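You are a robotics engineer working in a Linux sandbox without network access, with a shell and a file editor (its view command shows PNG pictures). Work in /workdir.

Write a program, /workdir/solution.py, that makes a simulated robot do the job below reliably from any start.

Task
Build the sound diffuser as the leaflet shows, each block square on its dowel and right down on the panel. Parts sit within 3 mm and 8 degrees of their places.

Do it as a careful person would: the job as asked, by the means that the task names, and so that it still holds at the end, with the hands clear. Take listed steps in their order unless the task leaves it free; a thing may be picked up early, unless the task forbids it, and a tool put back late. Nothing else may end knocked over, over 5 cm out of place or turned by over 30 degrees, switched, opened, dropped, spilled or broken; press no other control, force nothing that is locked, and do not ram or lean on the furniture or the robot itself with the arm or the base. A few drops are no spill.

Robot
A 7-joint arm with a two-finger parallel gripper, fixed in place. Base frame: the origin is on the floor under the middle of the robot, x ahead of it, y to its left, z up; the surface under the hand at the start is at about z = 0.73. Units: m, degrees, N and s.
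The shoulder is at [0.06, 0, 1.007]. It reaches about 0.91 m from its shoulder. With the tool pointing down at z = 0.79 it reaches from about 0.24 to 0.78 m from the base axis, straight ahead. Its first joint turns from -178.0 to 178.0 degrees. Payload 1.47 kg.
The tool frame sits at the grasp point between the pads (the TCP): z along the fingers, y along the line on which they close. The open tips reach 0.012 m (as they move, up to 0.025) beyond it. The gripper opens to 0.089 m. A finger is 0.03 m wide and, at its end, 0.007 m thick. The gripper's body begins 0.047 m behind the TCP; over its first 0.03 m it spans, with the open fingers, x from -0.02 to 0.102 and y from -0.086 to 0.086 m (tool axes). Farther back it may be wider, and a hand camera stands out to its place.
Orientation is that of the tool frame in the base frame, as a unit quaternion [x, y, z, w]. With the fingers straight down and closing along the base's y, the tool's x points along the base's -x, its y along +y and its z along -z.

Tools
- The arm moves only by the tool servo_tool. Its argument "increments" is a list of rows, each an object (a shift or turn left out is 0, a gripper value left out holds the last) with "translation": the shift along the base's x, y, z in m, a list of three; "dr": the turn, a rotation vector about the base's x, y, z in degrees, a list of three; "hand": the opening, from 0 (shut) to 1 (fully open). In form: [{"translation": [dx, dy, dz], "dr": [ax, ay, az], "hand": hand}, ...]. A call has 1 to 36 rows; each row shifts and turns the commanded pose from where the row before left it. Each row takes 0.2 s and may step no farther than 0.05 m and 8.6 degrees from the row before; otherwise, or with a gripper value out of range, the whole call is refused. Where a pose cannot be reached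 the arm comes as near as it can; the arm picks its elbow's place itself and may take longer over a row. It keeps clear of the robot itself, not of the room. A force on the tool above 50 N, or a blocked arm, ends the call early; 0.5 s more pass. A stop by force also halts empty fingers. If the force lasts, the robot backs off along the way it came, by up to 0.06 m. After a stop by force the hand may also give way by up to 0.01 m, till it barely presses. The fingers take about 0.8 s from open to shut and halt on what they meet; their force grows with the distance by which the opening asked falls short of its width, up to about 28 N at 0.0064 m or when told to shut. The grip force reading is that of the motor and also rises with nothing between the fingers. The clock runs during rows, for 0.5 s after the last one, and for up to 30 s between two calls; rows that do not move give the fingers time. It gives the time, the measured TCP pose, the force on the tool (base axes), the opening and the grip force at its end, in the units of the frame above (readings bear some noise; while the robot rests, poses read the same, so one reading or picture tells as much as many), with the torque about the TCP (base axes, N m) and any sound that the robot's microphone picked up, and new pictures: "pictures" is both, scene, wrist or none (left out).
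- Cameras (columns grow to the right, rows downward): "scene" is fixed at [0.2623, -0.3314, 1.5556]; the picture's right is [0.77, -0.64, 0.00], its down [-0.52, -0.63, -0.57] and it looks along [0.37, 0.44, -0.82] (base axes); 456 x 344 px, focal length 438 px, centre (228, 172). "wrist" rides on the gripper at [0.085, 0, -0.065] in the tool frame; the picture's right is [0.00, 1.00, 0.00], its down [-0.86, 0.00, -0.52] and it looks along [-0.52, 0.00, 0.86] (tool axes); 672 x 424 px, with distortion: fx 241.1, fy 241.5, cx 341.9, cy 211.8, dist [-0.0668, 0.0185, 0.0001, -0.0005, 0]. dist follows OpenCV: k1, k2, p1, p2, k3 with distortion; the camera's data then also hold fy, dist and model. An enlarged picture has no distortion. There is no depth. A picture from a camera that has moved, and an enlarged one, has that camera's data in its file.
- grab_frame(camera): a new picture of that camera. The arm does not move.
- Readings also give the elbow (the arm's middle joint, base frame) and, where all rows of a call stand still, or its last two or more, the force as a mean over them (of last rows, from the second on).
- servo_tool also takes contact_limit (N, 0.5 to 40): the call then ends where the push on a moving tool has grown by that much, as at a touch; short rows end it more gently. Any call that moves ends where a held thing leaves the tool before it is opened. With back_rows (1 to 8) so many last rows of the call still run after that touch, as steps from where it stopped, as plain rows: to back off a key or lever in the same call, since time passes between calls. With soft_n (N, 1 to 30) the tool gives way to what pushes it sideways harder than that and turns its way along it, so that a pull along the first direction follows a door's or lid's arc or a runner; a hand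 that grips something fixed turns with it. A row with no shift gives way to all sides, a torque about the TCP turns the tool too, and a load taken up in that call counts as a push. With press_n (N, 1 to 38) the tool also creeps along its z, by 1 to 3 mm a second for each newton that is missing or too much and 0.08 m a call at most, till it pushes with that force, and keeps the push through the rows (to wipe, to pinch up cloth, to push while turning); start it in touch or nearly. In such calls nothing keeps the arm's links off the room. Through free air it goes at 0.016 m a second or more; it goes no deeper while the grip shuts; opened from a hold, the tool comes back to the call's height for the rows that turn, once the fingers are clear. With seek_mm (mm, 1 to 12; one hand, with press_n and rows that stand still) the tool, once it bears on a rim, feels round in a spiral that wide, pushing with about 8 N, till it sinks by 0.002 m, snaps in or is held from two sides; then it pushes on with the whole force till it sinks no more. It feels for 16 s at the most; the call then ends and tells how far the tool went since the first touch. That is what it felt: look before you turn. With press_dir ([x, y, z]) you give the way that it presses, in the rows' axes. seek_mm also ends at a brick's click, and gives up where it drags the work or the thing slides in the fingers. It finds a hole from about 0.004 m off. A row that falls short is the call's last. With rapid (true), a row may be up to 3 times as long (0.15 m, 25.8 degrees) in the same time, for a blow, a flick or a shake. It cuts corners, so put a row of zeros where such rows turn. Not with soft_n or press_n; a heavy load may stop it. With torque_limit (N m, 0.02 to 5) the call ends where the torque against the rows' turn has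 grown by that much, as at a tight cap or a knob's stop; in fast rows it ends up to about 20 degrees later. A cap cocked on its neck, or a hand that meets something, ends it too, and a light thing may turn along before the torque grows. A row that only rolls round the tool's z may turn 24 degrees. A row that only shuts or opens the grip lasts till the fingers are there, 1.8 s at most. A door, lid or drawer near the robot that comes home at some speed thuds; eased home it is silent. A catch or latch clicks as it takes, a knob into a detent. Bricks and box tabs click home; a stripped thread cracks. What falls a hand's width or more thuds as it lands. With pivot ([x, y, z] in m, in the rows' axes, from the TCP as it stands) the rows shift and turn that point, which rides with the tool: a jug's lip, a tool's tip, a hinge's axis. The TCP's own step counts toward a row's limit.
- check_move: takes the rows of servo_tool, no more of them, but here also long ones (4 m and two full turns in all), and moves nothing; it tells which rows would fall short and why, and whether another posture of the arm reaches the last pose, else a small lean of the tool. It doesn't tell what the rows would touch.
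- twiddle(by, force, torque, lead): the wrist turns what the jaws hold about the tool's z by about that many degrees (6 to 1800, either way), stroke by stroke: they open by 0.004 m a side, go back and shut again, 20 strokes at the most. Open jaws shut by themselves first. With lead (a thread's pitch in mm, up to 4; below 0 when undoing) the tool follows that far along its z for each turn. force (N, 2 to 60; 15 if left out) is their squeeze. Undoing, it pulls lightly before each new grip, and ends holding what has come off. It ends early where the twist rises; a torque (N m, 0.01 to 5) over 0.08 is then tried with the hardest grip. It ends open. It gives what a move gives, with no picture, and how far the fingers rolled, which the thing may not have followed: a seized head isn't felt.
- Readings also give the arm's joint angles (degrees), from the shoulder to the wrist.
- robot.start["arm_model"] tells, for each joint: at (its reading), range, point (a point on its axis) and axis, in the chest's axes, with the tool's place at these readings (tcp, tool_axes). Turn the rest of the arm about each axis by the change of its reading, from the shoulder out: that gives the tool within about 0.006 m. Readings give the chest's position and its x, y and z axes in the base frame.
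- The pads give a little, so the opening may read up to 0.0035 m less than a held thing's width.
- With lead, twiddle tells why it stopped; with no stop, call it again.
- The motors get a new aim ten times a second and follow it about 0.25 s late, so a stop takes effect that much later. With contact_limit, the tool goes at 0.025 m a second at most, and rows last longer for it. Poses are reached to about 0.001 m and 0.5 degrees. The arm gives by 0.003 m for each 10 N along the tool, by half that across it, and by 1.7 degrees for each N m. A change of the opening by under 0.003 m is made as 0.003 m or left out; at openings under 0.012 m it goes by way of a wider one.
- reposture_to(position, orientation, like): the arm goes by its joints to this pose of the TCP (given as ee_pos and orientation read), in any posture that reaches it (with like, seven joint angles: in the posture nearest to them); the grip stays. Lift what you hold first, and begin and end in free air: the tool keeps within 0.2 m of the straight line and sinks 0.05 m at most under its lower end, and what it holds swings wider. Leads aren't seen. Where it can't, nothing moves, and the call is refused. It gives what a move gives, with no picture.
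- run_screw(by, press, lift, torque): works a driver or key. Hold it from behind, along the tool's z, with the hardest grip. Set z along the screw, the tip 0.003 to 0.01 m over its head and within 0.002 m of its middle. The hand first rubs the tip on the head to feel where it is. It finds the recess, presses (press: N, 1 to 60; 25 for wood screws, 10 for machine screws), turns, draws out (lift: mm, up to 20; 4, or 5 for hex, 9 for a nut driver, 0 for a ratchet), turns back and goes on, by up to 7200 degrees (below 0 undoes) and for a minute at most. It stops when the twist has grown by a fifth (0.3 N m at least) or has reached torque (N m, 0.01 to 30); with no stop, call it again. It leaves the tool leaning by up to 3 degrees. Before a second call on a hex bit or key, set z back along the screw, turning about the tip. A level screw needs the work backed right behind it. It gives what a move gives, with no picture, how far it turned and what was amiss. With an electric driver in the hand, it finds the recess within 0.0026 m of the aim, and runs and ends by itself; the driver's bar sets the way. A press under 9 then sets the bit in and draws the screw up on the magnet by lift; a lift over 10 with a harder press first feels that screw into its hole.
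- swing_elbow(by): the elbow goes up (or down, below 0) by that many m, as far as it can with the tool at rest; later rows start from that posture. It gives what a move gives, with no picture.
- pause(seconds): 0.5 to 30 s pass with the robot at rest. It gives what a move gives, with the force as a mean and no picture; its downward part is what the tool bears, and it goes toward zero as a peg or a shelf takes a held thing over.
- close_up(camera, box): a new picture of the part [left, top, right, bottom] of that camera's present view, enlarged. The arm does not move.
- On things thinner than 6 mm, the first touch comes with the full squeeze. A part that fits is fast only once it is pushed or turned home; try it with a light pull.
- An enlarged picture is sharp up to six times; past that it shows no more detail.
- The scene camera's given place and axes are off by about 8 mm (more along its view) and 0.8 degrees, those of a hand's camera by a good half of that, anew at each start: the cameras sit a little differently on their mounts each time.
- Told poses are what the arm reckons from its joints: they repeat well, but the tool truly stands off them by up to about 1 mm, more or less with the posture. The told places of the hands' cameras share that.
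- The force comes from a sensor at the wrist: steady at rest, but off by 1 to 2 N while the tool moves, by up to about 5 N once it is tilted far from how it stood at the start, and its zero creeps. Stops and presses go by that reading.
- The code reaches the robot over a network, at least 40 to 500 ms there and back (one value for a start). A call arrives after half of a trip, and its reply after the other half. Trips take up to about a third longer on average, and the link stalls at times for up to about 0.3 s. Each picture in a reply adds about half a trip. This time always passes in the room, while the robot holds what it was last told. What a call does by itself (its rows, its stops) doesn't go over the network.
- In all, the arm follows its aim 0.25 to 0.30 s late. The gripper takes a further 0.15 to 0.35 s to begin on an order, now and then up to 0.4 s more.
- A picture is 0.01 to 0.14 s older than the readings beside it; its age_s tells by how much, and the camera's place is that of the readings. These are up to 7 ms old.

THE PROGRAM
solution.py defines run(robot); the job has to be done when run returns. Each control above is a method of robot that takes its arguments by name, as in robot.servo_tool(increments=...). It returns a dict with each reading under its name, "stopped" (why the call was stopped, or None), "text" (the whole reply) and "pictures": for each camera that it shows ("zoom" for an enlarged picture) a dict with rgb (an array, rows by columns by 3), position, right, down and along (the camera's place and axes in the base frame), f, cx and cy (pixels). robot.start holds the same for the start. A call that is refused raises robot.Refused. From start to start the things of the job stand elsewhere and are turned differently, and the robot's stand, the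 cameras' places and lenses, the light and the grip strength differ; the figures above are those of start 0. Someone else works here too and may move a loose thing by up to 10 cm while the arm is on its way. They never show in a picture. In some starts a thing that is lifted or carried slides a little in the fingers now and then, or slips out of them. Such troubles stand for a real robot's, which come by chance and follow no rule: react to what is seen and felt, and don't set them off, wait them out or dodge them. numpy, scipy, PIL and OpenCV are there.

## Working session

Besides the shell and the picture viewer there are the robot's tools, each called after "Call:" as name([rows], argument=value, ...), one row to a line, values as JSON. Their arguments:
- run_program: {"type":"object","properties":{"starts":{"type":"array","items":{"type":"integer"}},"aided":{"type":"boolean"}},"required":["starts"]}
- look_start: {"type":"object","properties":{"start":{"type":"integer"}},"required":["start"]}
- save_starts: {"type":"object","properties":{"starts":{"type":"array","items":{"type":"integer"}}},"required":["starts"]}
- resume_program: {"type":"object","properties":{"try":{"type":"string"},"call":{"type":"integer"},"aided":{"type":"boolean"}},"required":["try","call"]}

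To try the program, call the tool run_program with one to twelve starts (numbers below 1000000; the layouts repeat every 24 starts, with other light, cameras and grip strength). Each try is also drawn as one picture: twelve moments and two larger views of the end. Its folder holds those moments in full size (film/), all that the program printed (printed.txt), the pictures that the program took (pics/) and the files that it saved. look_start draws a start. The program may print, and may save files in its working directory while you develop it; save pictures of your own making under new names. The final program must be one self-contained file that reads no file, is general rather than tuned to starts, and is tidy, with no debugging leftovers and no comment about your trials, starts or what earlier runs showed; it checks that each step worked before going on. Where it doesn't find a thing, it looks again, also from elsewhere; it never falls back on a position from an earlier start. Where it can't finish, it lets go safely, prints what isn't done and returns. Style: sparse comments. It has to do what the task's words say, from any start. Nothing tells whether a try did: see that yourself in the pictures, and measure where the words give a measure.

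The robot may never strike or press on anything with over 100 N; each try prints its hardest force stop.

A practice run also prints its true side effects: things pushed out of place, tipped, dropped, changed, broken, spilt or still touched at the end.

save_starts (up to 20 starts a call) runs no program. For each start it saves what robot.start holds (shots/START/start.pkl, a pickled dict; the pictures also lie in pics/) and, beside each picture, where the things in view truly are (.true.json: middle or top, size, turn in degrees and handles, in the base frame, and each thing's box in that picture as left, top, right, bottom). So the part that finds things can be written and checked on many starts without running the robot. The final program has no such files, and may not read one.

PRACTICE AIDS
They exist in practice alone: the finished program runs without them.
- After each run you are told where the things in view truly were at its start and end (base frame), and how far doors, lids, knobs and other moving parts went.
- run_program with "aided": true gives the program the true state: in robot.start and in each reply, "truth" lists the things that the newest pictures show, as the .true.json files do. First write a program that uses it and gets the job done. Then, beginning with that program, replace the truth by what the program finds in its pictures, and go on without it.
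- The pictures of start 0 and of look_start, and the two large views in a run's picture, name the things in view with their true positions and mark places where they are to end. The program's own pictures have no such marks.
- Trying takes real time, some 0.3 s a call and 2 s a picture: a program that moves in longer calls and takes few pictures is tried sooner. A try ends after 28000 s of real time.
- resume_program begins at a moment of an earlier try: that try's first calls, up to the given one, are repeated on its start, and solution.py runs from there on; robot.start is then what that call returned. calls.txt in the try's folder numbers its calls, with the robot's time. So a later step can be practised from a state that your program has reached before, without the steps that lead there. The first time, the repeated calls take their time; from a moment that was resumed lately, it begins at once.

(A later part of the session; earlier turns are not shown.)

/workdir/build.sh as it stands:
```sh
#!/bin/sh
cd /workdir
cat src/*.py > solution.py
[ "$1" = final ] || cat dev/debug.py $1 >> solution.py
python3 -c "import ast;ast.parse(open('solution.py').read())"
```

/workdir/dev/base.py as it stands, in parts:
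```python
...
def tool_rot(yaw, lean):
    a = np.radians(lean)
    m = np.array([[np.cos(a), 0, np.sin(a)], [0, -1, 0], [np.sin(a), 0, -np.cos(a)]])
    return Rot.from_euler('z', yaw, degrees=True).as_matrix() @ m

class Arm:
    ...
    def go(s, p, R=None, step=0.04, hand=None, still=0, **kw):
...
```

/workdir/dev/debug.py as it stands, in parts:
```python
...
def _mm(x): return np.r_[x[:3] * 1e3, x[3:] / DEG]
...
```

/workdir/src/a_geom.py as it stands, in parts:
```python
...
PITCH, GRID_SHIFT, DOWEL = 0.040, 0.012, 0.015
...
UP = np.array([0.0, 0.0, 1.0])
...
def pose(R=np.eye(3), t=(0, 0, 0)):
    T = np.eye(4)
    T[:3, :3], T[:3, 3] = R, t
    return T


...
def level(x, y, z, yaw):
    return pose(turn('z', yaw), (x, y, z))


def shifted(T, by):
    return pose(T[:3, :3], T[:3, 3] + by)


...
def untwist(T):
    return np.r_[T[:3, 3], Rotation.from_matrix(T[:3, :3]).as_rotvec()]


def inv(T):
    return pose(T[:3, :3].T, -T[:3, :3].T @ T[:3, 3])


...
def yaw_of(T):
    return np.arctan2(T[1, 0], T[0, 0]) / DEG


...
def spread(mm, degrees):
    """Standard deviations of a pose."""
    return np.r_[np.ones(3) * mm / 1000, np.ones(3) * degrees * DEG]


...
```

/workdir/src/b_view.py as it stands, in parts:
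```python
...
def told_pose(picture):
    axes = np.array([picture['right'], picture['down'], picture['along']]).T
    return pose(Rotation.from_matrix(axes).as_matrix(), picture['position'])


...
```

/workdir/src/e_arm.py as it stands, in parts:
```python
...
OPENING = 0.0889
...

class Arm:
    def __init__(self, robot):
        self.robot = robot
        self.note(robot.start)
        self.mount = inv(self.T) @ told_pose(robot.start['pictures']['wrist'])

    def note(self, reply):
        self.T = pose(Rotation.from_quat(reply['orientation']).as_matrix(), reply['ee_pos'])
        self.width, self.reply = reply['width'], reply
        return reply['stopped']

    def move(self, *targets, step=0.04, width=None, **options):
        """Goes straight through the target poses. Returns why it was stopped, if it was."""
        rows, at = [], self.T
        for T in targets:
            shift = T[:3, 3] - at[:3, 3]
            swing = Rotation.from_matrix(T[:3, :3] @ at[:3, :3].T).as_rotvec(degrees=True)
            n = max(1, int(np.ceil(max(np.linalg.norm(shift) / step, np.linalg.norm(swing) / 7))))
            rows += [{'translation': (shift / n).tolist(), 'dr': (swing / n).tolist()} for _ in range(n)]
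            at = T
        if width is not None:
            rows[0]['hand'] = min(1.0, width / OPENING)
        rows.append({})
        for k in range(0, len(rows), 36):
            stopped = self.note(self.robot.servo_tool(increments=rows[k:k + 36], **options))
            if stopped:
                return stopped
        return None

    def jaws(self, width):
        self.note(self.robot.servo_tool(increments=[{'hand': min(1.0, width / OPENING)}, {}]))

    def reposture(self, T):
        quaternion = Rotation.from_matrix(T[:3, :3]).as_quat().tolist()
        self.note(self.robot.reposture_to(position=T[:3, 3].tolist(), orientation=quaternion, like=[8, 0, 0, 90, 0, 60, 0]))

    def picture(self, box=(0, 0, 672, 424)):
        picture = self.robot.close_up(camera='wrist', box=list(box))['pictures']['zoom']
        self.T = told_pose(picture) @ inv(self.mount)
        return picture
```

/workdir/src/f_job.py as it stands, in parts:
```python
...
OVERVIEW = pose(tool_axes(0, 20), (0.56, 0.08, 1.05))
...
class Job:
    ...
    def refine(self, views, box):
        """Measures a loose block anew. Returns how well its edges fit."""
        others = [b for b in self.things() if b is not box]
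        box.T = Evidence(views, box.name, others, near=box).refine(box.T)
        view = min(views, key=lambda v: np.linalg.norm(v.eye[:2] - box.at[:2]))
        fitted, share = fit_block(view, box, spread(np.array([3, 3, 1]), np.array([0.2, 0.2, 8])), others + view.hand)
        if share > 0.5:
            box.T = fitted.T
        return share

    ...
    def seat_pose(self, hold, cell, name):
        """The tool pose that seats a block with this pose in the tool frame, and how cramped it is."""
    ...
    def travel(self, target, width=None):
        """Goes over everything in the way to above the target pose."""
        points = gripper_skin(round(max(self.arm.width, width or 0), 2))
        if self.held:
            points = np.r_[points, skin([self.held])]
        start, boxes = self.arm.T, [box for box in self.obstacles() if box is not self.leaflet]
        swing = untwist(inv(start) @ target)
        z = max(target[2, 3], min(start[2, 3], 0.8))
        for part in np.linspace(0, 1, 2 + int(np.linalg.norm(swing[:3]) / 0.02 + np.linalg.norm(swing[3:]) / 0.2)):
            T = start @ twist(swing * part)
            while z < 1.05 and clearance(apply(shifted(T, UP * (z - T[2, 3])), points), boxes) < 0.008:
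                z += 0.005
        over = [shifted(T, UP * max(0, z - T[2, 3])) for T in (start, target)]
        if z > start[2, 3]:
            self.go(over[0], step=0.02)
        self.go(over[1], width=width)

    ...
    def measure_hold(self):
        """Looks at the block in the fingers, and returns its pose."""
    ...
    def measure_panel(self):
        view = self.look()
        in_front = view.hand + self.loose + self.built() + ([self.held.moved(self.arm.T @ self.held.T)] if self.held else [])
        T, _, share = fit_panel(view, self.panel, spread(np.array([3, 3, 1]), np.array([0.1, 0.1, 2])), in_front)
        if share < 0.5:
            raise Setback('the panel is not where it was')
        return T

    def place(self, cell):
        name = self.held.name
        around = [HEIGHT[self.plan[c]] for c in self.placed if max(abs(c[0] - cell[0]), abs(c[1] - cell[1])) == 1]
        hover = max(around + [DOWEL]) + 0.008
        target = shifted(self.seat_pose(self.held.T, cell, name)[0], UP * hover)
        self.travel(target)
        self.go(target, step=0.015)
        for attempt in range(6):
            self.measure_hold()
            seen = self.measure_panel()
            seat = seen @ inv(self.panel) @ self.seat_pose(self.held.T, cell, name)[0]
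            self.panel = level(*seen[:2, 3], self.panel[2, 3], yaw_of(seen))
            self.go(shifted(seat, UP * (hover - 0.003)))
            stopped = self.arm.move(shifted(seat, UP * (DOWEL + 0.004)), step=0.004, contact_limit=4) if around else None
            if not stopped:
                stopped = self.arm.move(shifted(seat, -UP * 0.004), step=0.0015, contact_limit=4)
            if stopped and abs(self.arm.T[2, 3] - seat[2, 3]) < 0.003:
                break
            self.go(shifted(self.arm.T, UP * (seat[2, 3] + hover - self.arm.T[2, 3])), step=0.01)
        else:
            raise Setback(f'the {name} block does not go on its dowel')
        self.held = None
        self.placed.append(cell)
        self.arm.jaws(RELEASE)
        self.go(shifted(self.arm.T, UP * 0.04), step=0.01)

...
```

```bash
cd /workdir && tail -n +12 runs/010_start0/out.txt | cut -c1-260 | head -80
```

```text
  [10] t16.1 move [637.8 122.2 946.1] err [-0.84  0.07  0.15 -0.14  0.23  0.09] J [37, 21, -23, 98, -6, 57, 68] F [0.4, 1.0, -0.3] w 0.0889  
  [11] picture #4 calibrate
    panel change [-0.48 -0.04 -0.15  0.05 -0.02  0.01] share 0.97
  [12] t18.9 move [557.9  80.2 915.4] err [-1.31  1.31 -0.23  0.11  0.2   0.03] J [33, -4, -28, 144, -42, 6, 45] F [1.5, 1.7, -1.0] w 0.0889  
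  [13] picture #5 calibrate
    panel change [ 0.4   0.23  0.08  0.04  0.2  -0.  ] share 1.0
  [14] t20.8 move [616.2  80.2 896.2] err [-0.7   0.85  0.33 -0.24  0.07  0.08] J [34, 14, -26, 118, 6, 35, 5] F [0.6, 0.7, -0.2] w 0.0889  
  [15] picture #6 calibrate
    panel change [-0.15 -0.13  0.17  0.06 -0.16  0.03] share 0.85
CAL [ -4.14  -1.18 -13.91  -0.29   0.07   0.01] [673.19  80.31 760.62   0.03   0.01  -0.31]
  [16] t23.1 move [ 673.2   20.3 1000.6] err [-1.89  0.19 -0.02  0.    0.31  0.  ] J [30, 7, -28, 119, 5, 20, -1] F [1.5, 1.6, -0.8] w 0.0889  
  [17] picture #7 read_leaflet
  [18] t25.6 move [ 583.2  280.3 1000.6] err [-1.59  1.49 -0.32 -0.15 -0.04  0.21] J [47, 11, -17, 105, -10, 48, 36] F [0.9, 0.9, -0.4] w 0.0889  
  [19] picture #8 survey
  [20] t27.9 move [ 583.2   80.3 1000.6] err [-0.69  0.49  0.08 -0.07 -0.04 -0.25] J [35, -4, -24, 122, -8, 42, 15] F [1.0, 0.8, -0.6] w 0.0889  
  [21] picture #9 survey
  [22] t30.1 move [ 583.2 -119.7 1000.6] err [-1.29  0.79  0.48 -0.07 -0.04 -0.25] J [31, -3, -45, 120, 4, 42, -16] F [0.7, 0.9, -0.5] w 0.0889  
  [23] picture #10 survey
    update 0 -> 16 gone [] new [('brown', [0.753, -0.086, 0.781]), ('brown', [0.673, -0.085, 0.781]), ('brown', [0.674, 0.246, 0.781]), ('brown', [0.754, 0.246, 0.781]), ('teal', [0.672, -0.16, 0.771]), ('teal', [0.752, -0.161, 0.771]), ('teal', [0.675, 0.321,
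    refine brown [0.68 0.24 0.78] [ 1.15 -1.53 -4.59 -0.31 -0.64  5.26] 0.85
    refine teal [ 0.67 -0.16  0.77] [-0.19 -0.62 -3.34 -0.24 -0.24  3.04] 0.7928571428571428
    refine teal [0.68 0.32 0.77] [ 0.99  2.1  -3.98  1.87 -0.29  0.38] 1.0
    refine teal [0.76 0.32 0.77] [ 0.26 -0.7   3.1   0.73  0.43  2.24] 0.7928571428571428
    refine orange [ 0.59 -0.08  0.76] [-3.37  3.47 -6.54  0.99  1.19  0.13] 0.9
    refine orange [0.59 0.32 0.76] [-0.84  0.35 -5.08  0.61  0.62  5.67] 0.8416666666666667
    refine orange [0.59 0.24 0.76] [-1.83 -2.99 -6.41 -0.5   1.16  2.78] 0.8083333333333333
    refine cream [ 0.59 -0.24  0.75] [-1.72  1.05 -2.55 -0.02  0.38  0.6 ] 0.97
    refine cream [ 0.59 -0.16  0.75] [-2.41 -1.8  -4.89 -0.26  0.2  -1.39] 1.0
    grip cream [675.5 395.9 750.9] yaw -3.6 lean 12 depth 16.5 w 0.05 cost 2.65
  [24] t39.8 move [672.2 396.1 863.6] err [-3.13  1.47 -0.62  0.11  0.16  0.41] J [46, 54, -21, 58, 11, 60, 34] F [0.6, 0.5, -0.3] w 0.0499  
  [25] picture #11 pick
    update 16 -> 16 gone [('orange', [0.593, 0.322, 0.756])] new [('orange', [0.762, 0.23, 0.761])]
    refine teal [0.67 0.32 0.77] [-0.93 -4.05  2.52 -0.32 -0.12  0.52] 0.9142857142857143
    refine teal [0.76 0.32 0.77] [ 0.04 -1.42 -3.32 -0.15 -0.27 -3.11] 0.9642857142857143
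    grip cream [675.3 395.  751.5] yaw -3.4 lean 12 depth 16.6 w 0.06 cost 2.34
  [26] t42.0 move [672.1 395.2 862.9] err [-0.17  0.98  0.9  -0.29  0.52 -0.32] J [46, 55, -21, 56, 11, 62, 34] F [0.5, 0.4, -0.4] w 0.0601  
  [27] t46.4 move [672.1 395.2 774.2] err [-0.97  0.88  1.14  0.01 -0.17 -0.05] J [47, 61, -22, 61, 14, 51, 33] F [0.0, 1.6, 3.4] w 0.0601  CL
  [28] jaws 0 0.0381 27.2 [0.5, 0.2, 2.1]
PLACE (1, 1)
  [29] t50.4 move [671.4 395.2 863.8] err [ 0.2   0.3  -0.67 -0.12 -0.11 -0.01] J [47, 54, -22, 59, 12, 60, 33] F [0.5, 0.4, -0.5] w 0.0381  
  [30] t52.9 move [701.4 100.1 863.8] err [-0.08  0.46 -0.27  0.12  0.21 -0.02] J [28, 34, -23, 93, 16, 43, 0] F [0.5, 0.5, -0.5] w 0.0381  
  [31] t54.3 move [701.4 100.1 818.8] err [-0.48 -0.44  0.73  0.22  0.21  0.11] J [27, 38, -21, 95, 18, 38, -1] F [0.3, 0.5, -0.4] w 0.0381  
  [32] picture #12 measure_hold
    hold change [-1.03  0.29 -0.04 -0.    0.21  0.03] share 0.9878048780487805
  [33] picture #13 measure_panel
    panel change [-0.13 -0.51  0.68  0.01  0.01 -0.04] share 0.96
  [34] t55.8 move [702.2  99.3 816.5] err [-0.7   1.39 -0.07 -0.24 -0.04  0.12] J [28, 38, -21, 95, 17, 37, -1] F [0.6, 0.5, -0.5] w 0.0381  
  [35] t57.8 move [702.2  99.3 792.5] err [-1.3   0.59 17.63 -0.24  0.07  0.12] J [27, 39, -21, 95, 18, 36, -1] F [-0.2, 0.4, -0.2] w 0.0381 stopped in row 7: the force on the tool changed by as much as was asked; the commanded pose now lies on the row's line,
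  [36] t58.8 move [700.9  99.9 819.5] err [ 0.1   0.1  -0.37 -0.   -0.11  0.  ] J [28, 38, -21, 95, 17, 37, -1] F [0.5, 0.5, -0.7] w 0.0381  
  [37] picture #14 measure_hold
    hold change [-0.06  0.01 -0.05 -0.   -0.03  0.02] share 0.9634146341463414
  [38] picture #15 measure_panel
    panel change [-0.09  0.17  0.66  0.01  0.01  0.  ] share 0.96
  [39] t60.3 move [702.2  99.5 816.5] err [-1.28  1.21  0.1   0.15  0.05 -0.06] J [27, 38, -21, 95, 17, 37, -1] F [0.6, 0.3, -0.5] w 0.0381  
  [40] t62.5 move [702.2  99.5 792.5] err [-1.28  0.01 17.4   0.16  0.17 -0.17] J [27, 39, -21, 95, 18, 37, -1] F [-0.1, 0.4, 0.0] w 0.0381 stopped in row 8: the force on the tool changed by as much as was asked; the commanded pose now lies on the row's line, 
  [41] t63.5 move [700.9  99.5 819.5] err [-0.2   0.    0.3  -0.   -0.11 -0.  ] J [27, 38, -21, 95, 17, 38, -1] F [0.5, 0.3, -0.6] w 0.0381  
  [42] picture #16 measure_hold
    hold change [-0.01 -0.01 -0.01 -0.    0.    0.02] share 1.0
  [43] picture #17 measure_panel
    panel change [ 0.1  -0.07  0.34  0.    0.   -0.02] share 0.95
  [44] t65.0 move [702.3  99.4 816.2] err [-0.68  0.97  0.7   0.17  0.06 -0.14] J [27, 38, -21, 95, 17, 37, -1] F [0.6, 0.5, -0.6] w 0.0381  
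  [45] t67.0 move [702.3  99.4 792.2] err [-1.18  0.87 18.1   0.17  0.18 -0.14] J [27, 39, -21, 95, 18, 37, -1] F [-0.4, 0.3, -0.2] w 0.0381 stopped in row 7: the force on the tool changed by as much as was asked; the commanded pose now lies on the row's line,
  [46] t68.0 move [701.1 100.3 819.2] err [ 0.2  -0.5   0.8  -0.34  0.12 -0.04] J [27, 38, -21, 95, 17, 38, 0] F [0.4, 0.4, -0.6] w 0.0381  
  [47] picture #18 measure_hold
    hold change [-0.01  0.02 -0.01 -0.01  0.02  0.  ] share 0.9878048780487805
  [48] picture #19 measure_panel
    panel change [-0.05  0.13  0.76  0.    0.01 -0.  ] share 0.97
  [49] t69.5 move [702.2  99.5 816.6] err [-1.64  1.26 -0.73 -0.18  0.3  -0.18] J [27, 38, -21, 95, 17, 38, 0] F [0.6, 0.5, -0.6] w 0.0381  
  [50] t71.3 move [702.2  99.5 792.6] err [-0.24  0.66 18.47  0.16 -0.04 -0.14] J [27, 39, -20, 95, 17, 36, -1] F [0.0, 0.4, -0.2] w 0.0381 stopped in row 6: the force on the tool changed by as much as was asked; the commanded pose now lies on the row's line, 
  [51] t72.3 move [702.  100.2 819.6] err [-0.3   0.1  -0.13 -0.   -0.11 -0.  ] J [27, 38, -21, 95, 17, 37, 0] F [0.6, 0.6, -0.6] w 0.0381  
  [52] picture #20 measure_hold
    hold change [ 0.   -0.01  0.   -0.01  0.04  0.01] share 1.0
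  [53] picture #21 measure_panel
    panel change [ 0.05  0.12  0.5   0.01  0.02 -0.03] share 0.95
  [54] t73.7 move [702.3  99.6 816.4] err [-1.78  0.66  0.04 -0.26  0.22  0.44] J [27, 38, -21, 95, 17, 37, -1] F [0.7, 0.5, -0.4] w 0.0381  
  [55] t75.9 move [702.3  99.6 792.4] err [-1.48  0.36 17.34 -0.2   0.33 -0.13] J [27, 39, -21, 95, 17, 37, 0] F [-0.1, 0.5, -0.2] w 0.0381 stopped in row 8: the force on the tool changed by as much as was asked; the commanded pose now lies on the row's line, 
  [56] t76.9 move [700.8 100.  819.4] err [ 0.4   0.6   1.04 -0.   -0.11  0.  ] J [27, 38, -21, 95, 16, 38, 0] F [0.6, 0.2, -0.4] w 0.0381  
  [57] picture #22 measure_hold
    hold change [-0.01  0.01 -0.02 -0.01  0.01  0.01] share 0.9878048780487805
  [58] picture #23 measure_panel
```

```bash
cd /workdir && cat dev/base.py > solution.py && cat >> solution.py <<'E'
def run(robot):
    sys.stdout = open('out.txt', 'w')
    np.set_printoptions(suppress=True, precision=2)
    a = Arm(robot)
    R = tool_rot(0, 12)
    p = np.array([0.70, 0.10, 0.95])
    a.r = robot.reposture_to(position=[0.56, 0.08, 1.05], orientation=Rot.from_matrix(tool_rot(0,20)).as_quat().tolist(), like=[8, 0, 0, 90, 0, 60, 0])
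    a.cp, a.cR = a.p, a.R
    def rep(tag):
        e = Rot.from_matrix(a.R @ a.cR.T).as_rotvec(degrees=True)
        print(f'{tag:14s}', a.r['time'], (a.p - a.cp) * 1e3, e, a.r['joint angles'])
    def rows(tag, rs, **kw):
        a.r = robot.servo_tool(increments=[{'translation': (np.array(r) / 1e3).tolist()} for r in rs], **kw)
        a.cp = a.cp + np.sum(rs, 0) / 1e3; rep(tag)
    a.go(p + [-0.05, 0.2, 0], R); a.go(p, R)
    for k in range(4): rows('still1', [(0, 0, 0)])
    rows('still10', [(0, 0, 0)] * 10)
    a.r = robot.pause(seconds=3); rep('pause')
    rows('down45', [(0, 0, -15)] * 3)
    for k in range(3): rows('still1', [(0, 0, 0)])
    for k in range(8): rows('down2', [(0, 0, -2)])
    for k in range(4): rows('down2 CL', [(0, 0, -1)] * 2, contact_limit=4)
    for k in range(6): rows('x+.4', [(0.4, 0, 0)])
    for k in range(6): rows('x-.4', [(-0.4, 0, 0)])
    for k in range(6): rows('y+.4', [(0, 0.4, 0)])
    for k in range(6): rows('y-.4', [(0, -0.4, 0)])
    for k in range(3):
        rows('up', [(0, 0, 10)] * 2)
        rows('down10 CL', [(0, 0, -1)] * 10, contact_limit=4)
        rows('down10 CL', [(0, 0, -1)] * 10, contact_limit=4)
    for k in range(2):
        rows('up', [(0, 0, 10)] * 2)
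        rows('down10 slow', [(0, 0, -.4)] * 25)
        rows('down10 slow', [(0, 0, -.4)] * 25)
    sys.stdout.close(); sys.stdout = sys.__stdout__
E
```

```text
(no output)
```

Call:
run_program(starts=[0], aided=true)

```text
start 0: the program ran to its end; ended at 96 s after 64 calls; force stops 0; side effects: none; picture: runs/011_start0/film.png
truly, at the start (base frame, m): diffuser back panel middle [0.672, 0.081, 0.757], turned -90.0 degrees; teal wood block middle [0.75, -0.16, 0.771], turned -102.0 degrees; brown wood block middle [0.751, -0.085, 0.781], turned -95.0 degrees; orange wood block middle [0.67, -0.234, 0.761], turned -88.0 degrees; brown wood block middle [0.671, -0.084, 0.781], turned -81.0 degrees; brown wood block middle [0.753, 0.245, 0.781], turned -99.0 degrees; cream wood block middle [0.59, -0.233, 0.751], turned -92.0 degrees; teal wood block middle [0.67, -0.159, 0.771], turned -85.0 degrees; orange wood block middle [0.591, -0.083, 0.761], turned -78.0 degrees; orange wood block middle [0.593, 0.247, 0.761], turned -96.0 degrees; teal wood block middle [0.754, 0.32, 0.771], turned -89.0 degrees; brown wood block middle [0.673, 0.246, 0.781], turned -82.0 degrees; cream wood block middle [0.59, -0.158, 0.751], turned -100.0 degrees; cream wood block middle [0.675, 0.396, 0.751], turned -93.0 degrees; orange wood block middle [0.594, 0.322, 0.761], turned -86.0 degrees; cream wood block middle [0.595, 0.397, 0.751], turned -79.0 degrees
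truly, at the end (base frame, m): diffuser back panel middle [0.672, 0.081, 0.757], turned -90.0 degrees; teal wood block middle [0.75, -0.16, 0.771], turned -102.0 degrees; brown wood block middle [0.751, -0.085, 0.781], turned -95.0 degrees; orange wood block middle [0.67, -0.234, 0.761], turned -88.0 degrees; brown wood block middle [0.671, -0.084, 0.781], turned -81.0 degrees; brown wood block middle [0.753, 0.245, 0.781], turned -99.0 degrees; cream wood block middle [0.59, -0.233, 0.751], turned -92.0 degrees; teal wood block middle [0.67, -0.159, 0.771], turned -85.0 degrees; orange wood block middle [0.591, -0.083, 0.761], turned -78.0 degrees; orange wood block middle [0.593, 0.247, 0.761], turned -96.0 degrees; teal wood block middle [0.754, 0.32, 0.771], turned -89.0 degrees; brown wood block middle [0.673, 0.246, 0.781], turned -82.0 degrees; cream wood block middle [0.59, -0.158, 0.751], turned -100.0 degrees; cream wood block middle [0.675, 0.396, 0.751], turned -93.0 degrees; orange wood block middle [0.594, 0.322, 0.761], turned -86.0 degrees; cream wood block middle [0.595, 0.397, 0.751], turned -79.0 degrees
```

```bash
cd /workdir && cut -c1-150 runs/011_start0/out.txt
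```

```text
go [0.65 0.3  0.95] err [ 0.7 -0.7  1.1] [ 0.3 -0.1  0. ] J4,6 [80.4, 58.5] F [0.5, 0.5, -0.3] w 0.0889 None t 6.6 
go [0.7  0.1  0.95] err [0.2 1.3 0.9] [ 0.4 -0.1 -0.1] J4,6 [87.2, 54.3] F [0.5, 0.7, -0.3] w 0.0889 None t 9.1 
still1         10.7 [ 0.4 -0.7  0.9] [-0.35  0.07  0.08] [10.5, 26.7, -1.3, 87.2, -2.1, 54.3, 10.4]
still1         11.5 [ 0.3 -0.5  1. ] [-0.35  0.07  0.08] [10.5, 26.7, -1.3, 87.2, -2.1, 54.3, 10.4]
still1         12.3 [ 0.3 -0.5  0.9] [-0.35  0.07  0.08] [10.5, 26.7, -1.3, 87.2, -2.1, 54.3, 10.4]
still1         13.1 [ 0.3 -0.6  1. ] [-0.35  0.07  0.08] [10.5, 26.7, -1.3, 87.2, -2.1, 54.3, 10.4]
still10        15.7 [ 0.3 -0.6  0.9] [-0.35  0.07  0.08] [10.5, 26.7, -1.3, 87.2, -2.1, 54.3, 10.4]
pause          19.3 [ 0.3 -0.5  1. ] [-0.35  0.07  0.08] [10.5, 26.7, -1.3, 87.2, -2.1, 54.3, 10.4]
down45         20.5 [0.3 0.2 1.1] [-0.35  0.07  0.08] [10.6, 29.1, -1.3, 91.2, -2.3, 48.0, 10.7]
still1         21.3 [0.1 0.1 0.8] [-0.35  0.07  0.08] [10.5, 29.1, -1.3, 91.2, -2.3, 47.9, 10.7]
still1         22.1 [0.2 0.1 0.8] [-0.35  0.07  0.08] [10.5, 29.1, -1.3, 91.2, -2.3, 47.9, 10.7]
still1         22.9 [0.2 0.1 0.8] [-0.35  0.07  0.08] [10.5, 29.1, -1.3, 91.2, -2.3, 47.9, 10.7]
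down2          23.7 [0.1 0.  0.4] [-0.35  0.07  0.08] [10.5, 29.2, -1.3, 91.4, -2.3, 47.7, 10.7]
down2          24.5 [0.1 0.1 0.4] [-0.35  0.07  0.08] [10.5, 29.3, -1.3, 91.5, -2.3, 47.4, 10.8]
down2          25.3 [ 0.1 -0.1  0.7] [-0.35  0.07  0.08] [10.5, 29.5, -1.3, 91.7, -2.3, 47.1, 10.8]
down2          26.1 [ 0.2 -0.1  0.3] [-0.35  0.07  0.08] [10.5, 29.6, -1.3, 91.8, -2.3, 46.8, 10.8]
down2          26.9 [ 0.2 -0.1  0.3] [-0.35  0.07  0.08] [10.5, 29.8, -1.3, 91.9, -2.3, 46.6, 10.8]
down2          27.7 [0.4 0.  0.1] [-0.35  0.07  0.08] [10.5, 30.0, -1.3, 92.0, -2.3, 46.3, 10.8]
down2          28.5 [ 0.4 -0.2  1.2] [-0.35  0.07  0.08] [10.5, 30.0, -1.3, 92.1, -2.3, 46.1, 10.8]
down2          29.3 [ 0.4 -0.1  0. ] [-0.35  0.07  0.08] [10.5, 30.2, -1.3, 92.3, -2.3, 45.8, 10.8]
down2 CL       30.3 [0.2 0.  0.7] [-0.35  0.07  0.08] [10.5, 30.3, -1.3, 92.4, -2.3, 45.6, 10.8]
down2 CL       31.3 [ 0.2 -0.4  0.4] [-0.35  0.07  0.08] [10.5, 30.4, -1.3, 92.6, -2.3, 45.2, 10.8]
down2 CL       32.3 [ 0.2 -0.1  0.3] [-0.35  0.07  0.08] [10.5, 30.6, -1.3, 92.7, -2.3, 44.9, 10.8]
down2 CL       33.3 [ 0.3 -0.2  0.4] [-0.35  0.07  0.08] [10.5, 30.7, -1.3, 92.8, -2.3, 44.7, 10.8]
x+.4           34.1 [ 0.  -0.2  0.6] [-0.35  0.07  0.08] [10.5, 30.7, -1.3, 92.8, -2.3, 44.7, 10.8]
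x+.4           34.9 [-0.4 -0.2  0.6] [-0.35  0.07  0.08] [10.5, 30.7, -1.3, 92.8, -2.3, 44.7, 10.8]
x+.4           35.7 [0.2 0.5 0.8] [-0.35  0.07  0.08] [10.6, 30.9, -1.3, 92.4, -2.3, 44.8, 10.9]
x+.4           36.5 [0.2 0.  0.6] [-0.35  0.07  0.08] [10.5, 31.0, -1.3, 92.3, -2.3, 44.9, 10.8]
x+.4           37.3 [-0.2  0.   0.7] [-0.35  0.07  0.08] [10.5, 31.0, -1.3, 92.3, -2.3, 44.9, 10.8]
x+.4           38.1 [-0.6  0.   0.7] [-0.35  0.07  0.08] [10.5, 31.0, -1.3, 92.3, -2.3, 44.9, 10.8]
x-.4           38.9 [-0.2  0.1  0.7] [-0.35  0.07  0.08] [10.5, 31.0, -1.3, 92.3, -2.3, 44.9, 10.8]
x-.4           39.7 [0.2 0.  0.7] [-0.35  0.07  0.08] [10.5, 31.0, -1.3, 92.3, -2.3, 44.9, 10.8]
x-.4           40.5 [0.6 0.1 0.7] [-0.35  0.07  0.08] [10.5, 31.0, -1.3, 92.3, -2.3, 44.9, 10.8]
x-.4           41.3 [0.  0.7 0.6] [-0.35  0.07  0.08] [10.6, 30.9, -1.3, 92.6, -2.3, 44.8, 10.9]
x-.4           42.1 [-0.3 -0.4  0.4] [-0.35  0.07  0.08] [10.5, 30.7, -1.3, 92.8, -2.3, 44.7, 10.8]
x-.4           42.9 [ 0.2 -0.2  0.6] [-0.35  0.07  0.08] [10.5, 30.7, -1.3, 92.8, -2.3, 44.7, 10.9]
y+.4           43.7 [ 0.2 -0.7  0.5] [-0.35  0.07  0.08] [10.5, 30.7, -1.3, 92.8, -2.3, 44.7, 10.9]
y+.4           44.5 [0.2 0.7 0.9] [-0.35  0.07  0.08] [10.7, 30.7, -1.3, 92.8, -2.4, 44.7, 11.0]
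y+.4           45.3 [0.3 0.1 0.9] [-0.35  0.07  0.08] [10.6, 30.7, -1.3, 92.8, -2.4, 44.7, 11.0]
y+.4           46.1 [ 0.3 -0.3  0.9] [-0.35  0.07  0.08] [10.6, 30.7, -1.3, 92.8, -2.4, 44.7, 11.0]
y+.4           46.9 [ 0.3 -0.7  0.9] [-0.35  0.07  0.08] [10.6, 30.7, -1.3, 92.8, -2.4, 44.7, 11.0]
y+.4           47.7 [0.  0.4 0.6] [-0.35  0.07  0.08] [10.8, 30.8, -1.3, 92.7, -2.4, 44.8, 11.2]
y-.4           48.5 [0.  0.7 0.6] [-0.35  0.07  0.08] [10.8, 30.8, -1.3, 92.7, -2.4, 44.8, 11.2]
y-.4           49.3 [ 0.1 -0.3  0.6] [-0.34  0.07 -0.04] [10.6, 30.7, -1.3, 92.8, -2.4, 44.7, 11.0]
y-.4           50.1 [0.2 0.2 0.7] [-0.35  0.07  0.08] [10.6, 30.7, -1.3, 92.8, -2.4, 44.7, 11.0]
y-.4           50.9 [0.2 0.6 0.7] [-0.35  0.07  0.08] [10.6, 30.7, -1.3, 92.8, -2.4, 44.7, 11.0]
y-.4           51.7 [ 0.5 -0.6  0.7] [-0.35  0.07  0.08] [10.5, 30.7, -1.3, 92.8, -2.3, 44.7, 10.8]
y-.4           52.5 [0.5 0.  0.8] [-0.35  0.07  0.08] [10.5, 30.7, -1.3, 92.8, -2.3, 44.7, 10.9]
up             53.5 [ 0.1 -0.2  0.6] [-0.35  0.07  0.08] [10.5, 29.3, -1.2, 91.5, -2.3, 47.4, 10.7]
down10 CL      56.1 [0.4 0.2 1. ] [-0.35  0.07  0.08] [10.5, 30.0, -1.2, 92.1, -2.3, 46.1, 10.8]
down10 CL      58.7 [0.4 0.1 1. ] [-0.35  0.07  0.08] [10.5, 30.7, -1.3, 92.7, -2.3, 44.7, 10.9]
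up             59.7 [0.1 0.  0.2] [-0.35  0.07  0.08] [10.5, 29.3, -1.2, 91.5, -2.3, 47.4, 10.8]
down10 CL      62.3 [0.6 0.1 0.1] [-0.35  0.07  0.08] [10.5, 30.1, -1.2, 92.1, -2.3, 46.0, 10.8]
down10 CL      64.9 [ 0.2 -0.4  0.1] [-0.35  0.07  0.08] [10.5, 30.7, -1.2, 92.8, -2.4, 44.7, 10.9]
up             65.9 [ 0.  -0.2  0.7] [-0.35  0.07  0.08] [10.5, 29.3, -1.2, 91.5, -2.3, 47.4, 10.7]
down10 CL      68.5 [ 0.1 -0.9  0.6] [-0.34  0.07 -0.04] [10.4, 30.0, -1.2, 92.2, -2.3, 46.0, 10.8]
down10 CL      71.1 [ 0.3 -0.2  0.1] [-0.35  0.07  0.08] [10.5, 30.8, -1.2, 92.8, -2.4, 44.7, 10.9]
up             72.1 [ 0.  -0.5  0.6] [-0.35  0.07  0.08] [10.4, 29.3, -1.2, 91.6, -2.3, 47.3, 10.7]
down10 slow    77.7 [-0.1 -0.5  0.2] [-0.35  0.07  0.08] [10.4, 30.0, -1.2, 92.3, -2.3, 46.0, 10.8]
down10 slow    83.3 [0.2 0.1 0.6] [-0.35  0.07  0.08] [10.5, 30.7, -1.2, 92.8, -2.4, 44.7, 10.9]
up             84.3 [-0.1 -0.1  0.5] [-0.35  0.07  0.08] [10.4, 29.3, -1.2, 91.6, -2.3, 47.3, 10.8]
down10 slow    89.9 [-0.4 -0.3  0.6] [-0.35  0.07  0.08] [10.4, 29.9, -1.2, 92.3, -2.4, 46.0, 10.8]
down10 slow    95.5 [-0.2  0.2  0. ] [-0.35  0.07  0.08] [10.5, 30.7, -1.2, 93.0, -2.4, 44.6, 10.9]
```

```bash
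cd /workdir && cat > /tmp/e.py <<'E'
s=open('/workdir/src/e_arm.py').read()
a=s.index('class Arm:')
s=s[:a]+'''class Arm:
    """Keeps the measured pose T and the commanded pose aim, to which the rows add."""

    def __init__(self, robot):
        self.robot = robot
        self.note(robot.start)
        self.aim = self.T
        self.mount = inv(self.T) @ told_pose(robot.start['pictures']['wrist'])

    def note(self, reply):
        self.T = pose(Rotation.from_quat(reply['orientation']).as_matrix(), reply['ee_pos'])
        self.width, self.reply = reply['width'], reply
        return reply['stopped']

    def move(self, target, step=0.04, width=None, **options):
        """Goes straight to a pose. Returns why it was stopped, if it was."""
        start = self.aim
        shift = target[:3, 3] - start[:3, 3]
        swing = Rotation.from_matrix(target[:3, :3] @ start[:3, :3].T).as_rotvec(degrees=True)
        n = max(1, int(np.ceil(max(np.linalg.norm(shift) / step, np.linalg.norm(swing) / 7))))
        rows = [{'translation': (shift / n).tolist(), 'dr': (swing / n).tolist()} for _ in range(n)] + [{}, {}]
        if width is not None:
            rows[0]['hand'] = min(1.0, width / OPENING)
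        for k in range(0, len(rows), 36):
            stopped = self.note(self.robot.servo_tool(increments=rows[k:k + 36], **options))
            if stopped:
                part = (self.T - start)[:3, 3] @ shift / max(shift @ shift, 1e-9)
                self.aim = pose(Rotation.from_rotvec(swing * part, degrees=True).as_matrix() @ start[:3, :3],
                                start[:3, 3] + shift * part)
                return stopped
        self.aim = target
        return None

    def jaws(self, width):
        self.note(self.robot.servo_tool(increments=[{'hand': min(1.0, width / OPENING)}, {}]))

    def reposture(self, T):
        quaternion = Rotation.from_matrix(T[:3, :3]).as_quat().tolist()
        self.note(self.robot.reposture_to(position=T[:3, 3].tolist(), orientation=quaternion, like=[8, 0, 0, 90, 0, 60, 0]))
        self.aim = T

    def picture(self, box=(0, 0, 672, 424)):
        picture = self.robot.close_up(camera='wrist', box=list(box))['pictures']['zoom']
        self.T = told_pose(picture) @ inv(self.mount)
        return picture
'''
open('/workdir/src/e_arm.py','w').write(s)
s=open('/workdir/src/f_job.py').read()
s=s.replace("spread(np.array([3, 3, 1]), np.array([0.2, 0.2, 8]))","spread(np.array([3, 3, 0.01]), np.array([0.01, 0.01, 8]))")
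s=s.replace("start, boxes = self.arm.T,","start, boxes = self.arm.aim,")
s=s.replace("self.go(shifted(self.arm.T,","self.go(shifted(self.arm.aim,")
s=s.replace("self.go(shifted(self.arm.aim, UP * 0.08), OVERVIEW)","self.go(shifted(self.arm.aim, UP * 0.08))\n        self.go(OVERVIEW)")
open('/workdir/src/f_job.py','w').write(s)
E
python3 /tmp/e.py
cat > dev/x_tol.py <<'E'
def _place(self, cell):
    name = self.held.name
    hover = DOWEL + 0.005
    target = shifted(self.seat_pose(self.held.T, cell, name)[0], UP * hover)
    self.travel(target); self.go(target, step=0.015)
    offs = [(0, 0)] + [(r * np.cos(a), r * np.sin(a)) for r in (0.7, 1.3, 2.0) for a in np.arange(8) * np.pi / 4]
    for o in offs:
        self.measure_hold(); seen = self.measure_panel()
        seat = seen @ inv(self.panel) @ self.seat_pose(self.held.T, cell, name)[0]
        self.panel = level(*seen[:2, 3], self.panel[2, 3], yaw_of(seen))
        s2 = shifted(seat, np.r_[o, 0] / 1e3)
        self.go(shifted(s2, UP * (hover - 0.002)))
        e0 = (self.arm.T - seat)[:2, 3] * 1e3
        stopped = self.arm.move(shifted(s2, UP * 0.008), step=0.001, contact_limit=3)
        print('TOL', np.round(o, 1), 'before', e0, 'after', (self.arm.T - seat)[:3, 3] * 1e3, 'HIT' if stopped else 'in', self.arm.reply['force'], 'panel', _mm(untwist(self.panel))[[0, 1, 5]])
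        self.go(shifted(self.arm.aim, UP * (seat[2, 3] + hover - self.arm.aim[2, 3])), step=0.005)
    raise RuntimeError
Job.place = _place
E
./build.sh dev/x_tol.py
```

```text
(no output)
```

Call:
run_program(starts=[0,3], aided=true)

```text
start 0: the program ran to its end; ended at 186 s after 156 calls; force stops 0; side effects: diffuser block12 is still touched; picture: runs/012_start0/film.png
truly, at the start (base frame, m): diffuser back panel middle [0.672, 0.081, 0.757], turned -90.0 degrees; teal wood block middle [0.75, -0.16, 0.771], turned -102.0 degrees; brown wood block middle [0.751, -0.085, 0.781], turned -95.0 degrees; orange wood block middle [0.67, -0.234, 0.761], turned -88.0 degrees; brown wood block middle [0.671, -0.084, 0.781], turned -81.0 degrees; brown wood block middle [0.753, 0.245, 0.781], turned -99.0 degrees; cream wood block middle [0.59, -0.233, 0.751], turned -92.0 degrees; teal wood block middle [0.67, -0.159, 0.771], turned -85.0 degrees; orange wood block middle [0.591, -0.083, 0.761], turned -78.0 degrees; orange wood block middle [0.593, 0.247, 0.761], turned -96.0 degrees; teal wood block middle [0.754, 0.32, 0.771], turned -89.0 degrees; brown wood block middle [0.673, 0.246, 0.781], turned -82.0 degrees; cream wood block middle [0.59, -0.158, 0.751], turned -100.0 degrees; cream wood block middle [0.675, 0.396, 0.751], turned -93.0 degrees; orange wood block middle [0.594, 0.322, 0.761], turned -86.0 degrees; cream wood block middle [0.595, 0.397, 0.751], turned -79.0 degrees
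truly, at the end (base frame, m): diffuser back panel middle [0.672, 0.081, 0.757], turned -90.0 degrees; teal wood block middle [0.75, -0.16, 0.771], turned -102.0 degrees; brown wood block middle [0.751, -0.085, 0.781], turned -95.0 degrees; orange wood block middle [0.67, -0.234, 0.761], turned -88.0 degrees; brown wood block middle [0.671, -0.084, 0.781], turned -81.0 degrees; brown wood block middle [0.753, 0.245, 0.781], turned -99.0 degrees; cream wood block middle [0.59, -0.233, 0.751], turned -92.0 degrees; teal wood block middle [0.67, -0.159, 0.771], turned -85.0 degrees; orange wood block middle [0.591, -0.083, 0.761], turned -78.0 degrees; orange wood block middle [0.594, 0.247, 0.761], turned -96.0 degrees; brown wood block middle [0.674, 0.246, 0.781], turned -82.0 degrees; cream wood block middle [0.59, -0.158, 0.751], turned -100.0 degrees; cream wood block middle [0.707, 0.097, 0.793], turned -90.0 degrees; orange wood block middle [0.594, 0.322, 0.761], turned -86.0 degrees; cream wood block middle [0.595, 0.397, 0.751], turned -79.0 degrees; teal wood block middle [0.674, 0.321, 0.771], turned -97.0 degrees
placed0

start 3: the program ran to its end; ended at 57 s after 29 calls; force stops 0; side effects: none; picture: runs/012_start3/film.png
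truly, at the start (base frame, m): diffuser back panel middle [0.62, 0.086, 0.757], turned -91.0 degrees; teal wood block middle [0.697, -0.155, 0.771], turned -103.0 degrees; brown wood block middle [0.698, -0.08, 0.781], turned -96.0 degrees; orange wood block middle [0.616, -0.229, 0.761], turned -89.0 degrees; brown wood block middle [0.618, -0.079, 0.781], turned -82.0 degrees; brown wood block middle [0.702, 0.25, 0.781], turned -100.0 degrees; cream wood block middle [0.536, -0.228, 0.751], turned -93.0 degrees; teal wood block middle [0.617, -0.154, 0.771], turned -86.0 degrees; orange wood block middle [0.538, -0.078, 0.761], turned -79.0 degrees; orange wood block middle [0.542, 0.252, 0.761], turned -97.0 degrees; teal wood block middle [0.703, 0.325, 0.771], turned -90.0 degrees; brown wood block middle [0.622, 0.251, 0.781], turned -83.0 degrees; cream wood block middle [0.537, -0.153, 0.751], turned -101.0 degrees; cream wood block middle [0.623, 0.401, 0.751], turned -94.0 degrees; orange wood block middle [0.543, 0.327, 0.761], turned -87.0 degrees; cream wood block middle [0.543, 0.402, 0.751], turned -80.0 degrees
truly, at the end (base frame, m): diffuser back panel middle [0.62, 0.086, 0.757], turned -91.0 degrees; teal wood block middle [0.697, -0.155, 0.771], turned -103.0 degrees; brown wood block middle [0.698, -0.08, 0.781], turned -96.0 degrees; orange wood block middle [0.616, -0.229, 0.761], turned -89.0 degrees; brown wood block middle [0.618, -0.079, 0.781], turned -82.0 degrees; brown wood block middle [0.702, 0.25, 0.781], turned -100.0 degrees; teal wood block middle [0.617, -0.154, 0.771], turned -86.0 degrees; orange wood block middle [0.542, 0.252, 0.761], turned -97.0 degrees; teal wood block middle [0.703, 0.325, 0.771], turned -90.0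 degrees; brown wood block middle [0.622, 0.251, 0.781], turned -83.0 degrees; cream wood block middle [0.69, 0.413, 0.751], turned -97.0 degrees; orange wood block middle [0.543, 0.327, 0.761], turned -87.0 degrees; cream wood block middle [0.543, 0.402, 0.751], turned -80.0 degrees; teal wood block middle [0.623, 0.326, 0.771], turned -98.0 degrees; diffuser kit board middle [0.62, 0.086, 0.734], turned -91.0 degrees; diffuser leaflet middle [0.884, 0.101, 0.863], turned -94.0 degrees
SETBACK the fingers did not close on the cream block
placed0
```

```bash
cd /workdir && grep -h -E "TOL|CAL|SETB|Error" runs/012_start*/out.txt | cut -c1-150
```

```text
CAL [ -4.21  -1.12 -13.65  -0.25   0.1    0.05] [673.21  80.23 760.29   0.01  -0.03  -0.33]
TOL [0 0] before [-0.83 -0.49] after [-0.93 -0.29 14.33] HIT [0.4, 0.7, 0.1] panel [673.15  79.7   -0.38]
TOL [0.7 0. ] before [-0.98 -1.03] after [-0.78 -1.03 14.7 ] HIT [0.3, 0.5, -0.3] panel [673.08  80.23  -0.39]
TOL [0.5 0.5] before [ 0.15 -0.12] after [ 0.15 -0.52 15.08] HIT [0.8, 0.5, 0.2] panel [673.03  80.22  -0.38]
TOL [0.  0.7] before [-1.16 -0.27] after [-1.26  0.13 13.64] HIT [0.6, 0.8, 0.1] panel [672.72  79.86  -0.38]
TOL [-0.5  0.5] before [-1.14 -0.29] after [-0.94  0.11 14.1 ] HIT [0.8, 0.8, 0.1] panel [673.11  79.79  -0.4 ]
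TOL [-0.7  0. ] before [-1.52 -1.2 ] after [-1.32 -1.3  14.86] HIT [0.8, 0.3, -0.1] panel [673.1   79.99  -0.39]
TOL [-0.5 -0.5] before [-1.59 -1.35] after [-1.39 -1.55 14.78] HIT [0.4, 0.4, 0.3] panel [673.08  80.13  -0.36]
TOL [-0.  -0.7] before [-1.02 -1.97] after [-0.32 -2.07 14.68] HIT [0.6, 0.5, 0.1] panel [673.19  80.05  -0.37]
TOL [ 0.5 -0.5] before [-0.09 -1.99] after [-0.29 -1.79 15.19] HIT [0.5, 0.5, 0.2] panel [672.78  79.96  -0.35]
TOL [1.3 0. ] before [ 0.71 -1.37] after [ 0.81 -1.07 14.79] HIT [0.4, 0.5, 0.2] panel [673.07  80.06  -0.38]
TOL [0.9 0.9] before [ 0.03 -0.1 ] after [ 0.13 -0.2  14.62] HIT [0.6, 0.6, 0.1] panel [673.05  79.9   -0.4 ]
TOL [0.  1.3] before [-0.9   0.67] after [-0.9   0.57 13.89] HIT [0.2, 0.3, -0.2] panel [672.78  79.7   -0.37]
TOL [-0.9  0.9] before [-1.31 -0.2 ] after [-1.41  0.1  13.31] HIT [0.7, 0.7, 0.2] panel [672.97  79.9   -0.39]
TOL [-1.3  0. ] before [-2.14 -0.95] after [-1.84 -0.05 13.59] HIT [0.5, 1.3, 0.3] panel [673.01  79.94  -0.39]
TOL [-0.9 -0.9] before [-1.11 -1.89] after [-1.21 -1.89 14.83] HIT [0.6, 0.3, 0.1] panel [672.97  79.98  -0.39]
TOL [-0.  -1.3] before [-0.65 -2.55] after [-0.65 -2.55 14.88] HIT [0.7, 0.3, -0.2] panel [673.02  80.14  -0.38]
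TOL [ 0.9 -0.9] before [ 0.15 -1.8 ] after [-0.15 -1.7  15.01] HIT [0.6, 0.4, 0.0] panel [673.03  79.98  -0.37]
TOL [2. 0.] before [ 1.26 -0.85] after [ 1.26 -0.85 14.92] HIT [0.8, 0.3, -0.1] panel [673.14  80.01  -0.34]
TOL [1.4 1.4] before [1.41 0.71] after [ 0.91  0.41 14.96] HIT [0.7, 0.3, 0.1] panel [672.87  79.76  -0.37]
TOL [0. 2.] before [-0.85  1.36] after [-1.25  1.26 14.08] HIT [-0.1, 0.2, -0.1] panel [673.02  80.02  -0.4 ]
TOL [-1.4  1.4] before [-1.92  0.36] after [-1.82  0.46  8.39] in [0.5, 0.4, -0.4] panel [673.16  80.03  -0.4 ]
TOL [-2.  0.] before [-2.65 -0.86] after [-2.65 -0.16 13.71] HIT [0.5, 0.7, 0.1] panel [673.01  80.04  -0.37]
TOL [-1.4 -1.4] before [-1.95 -1.75] after [-1.85 -1.85 14.67] HIT [0.5, 0.3, 0.1] panel [672.81  79.93  -0.36]
TOL [-0. -2.] before [-1.24 -2.9 ] after [-0.64 -2.5  14.87] HIT [0.5, 0.3, -0.1] panel [673.    80.08  -0.37]
TOL [ 1.4 -1.4] before [ 0.39 -2.44] after [ 0.69 -2.64 14.99] HIT [0.5, 0.2, 0.1] panel [673.08  79.92  -0.4 ]
    raise RuntimeError
RuntimeError
CAL [ 3.49 -5.71 -3.31 -0.14 -0.06  0.3 ] [619.96  84.66 764.02   0.2   -0.02  -1.65]
SETBACK the fingers did not close on the cream block
```

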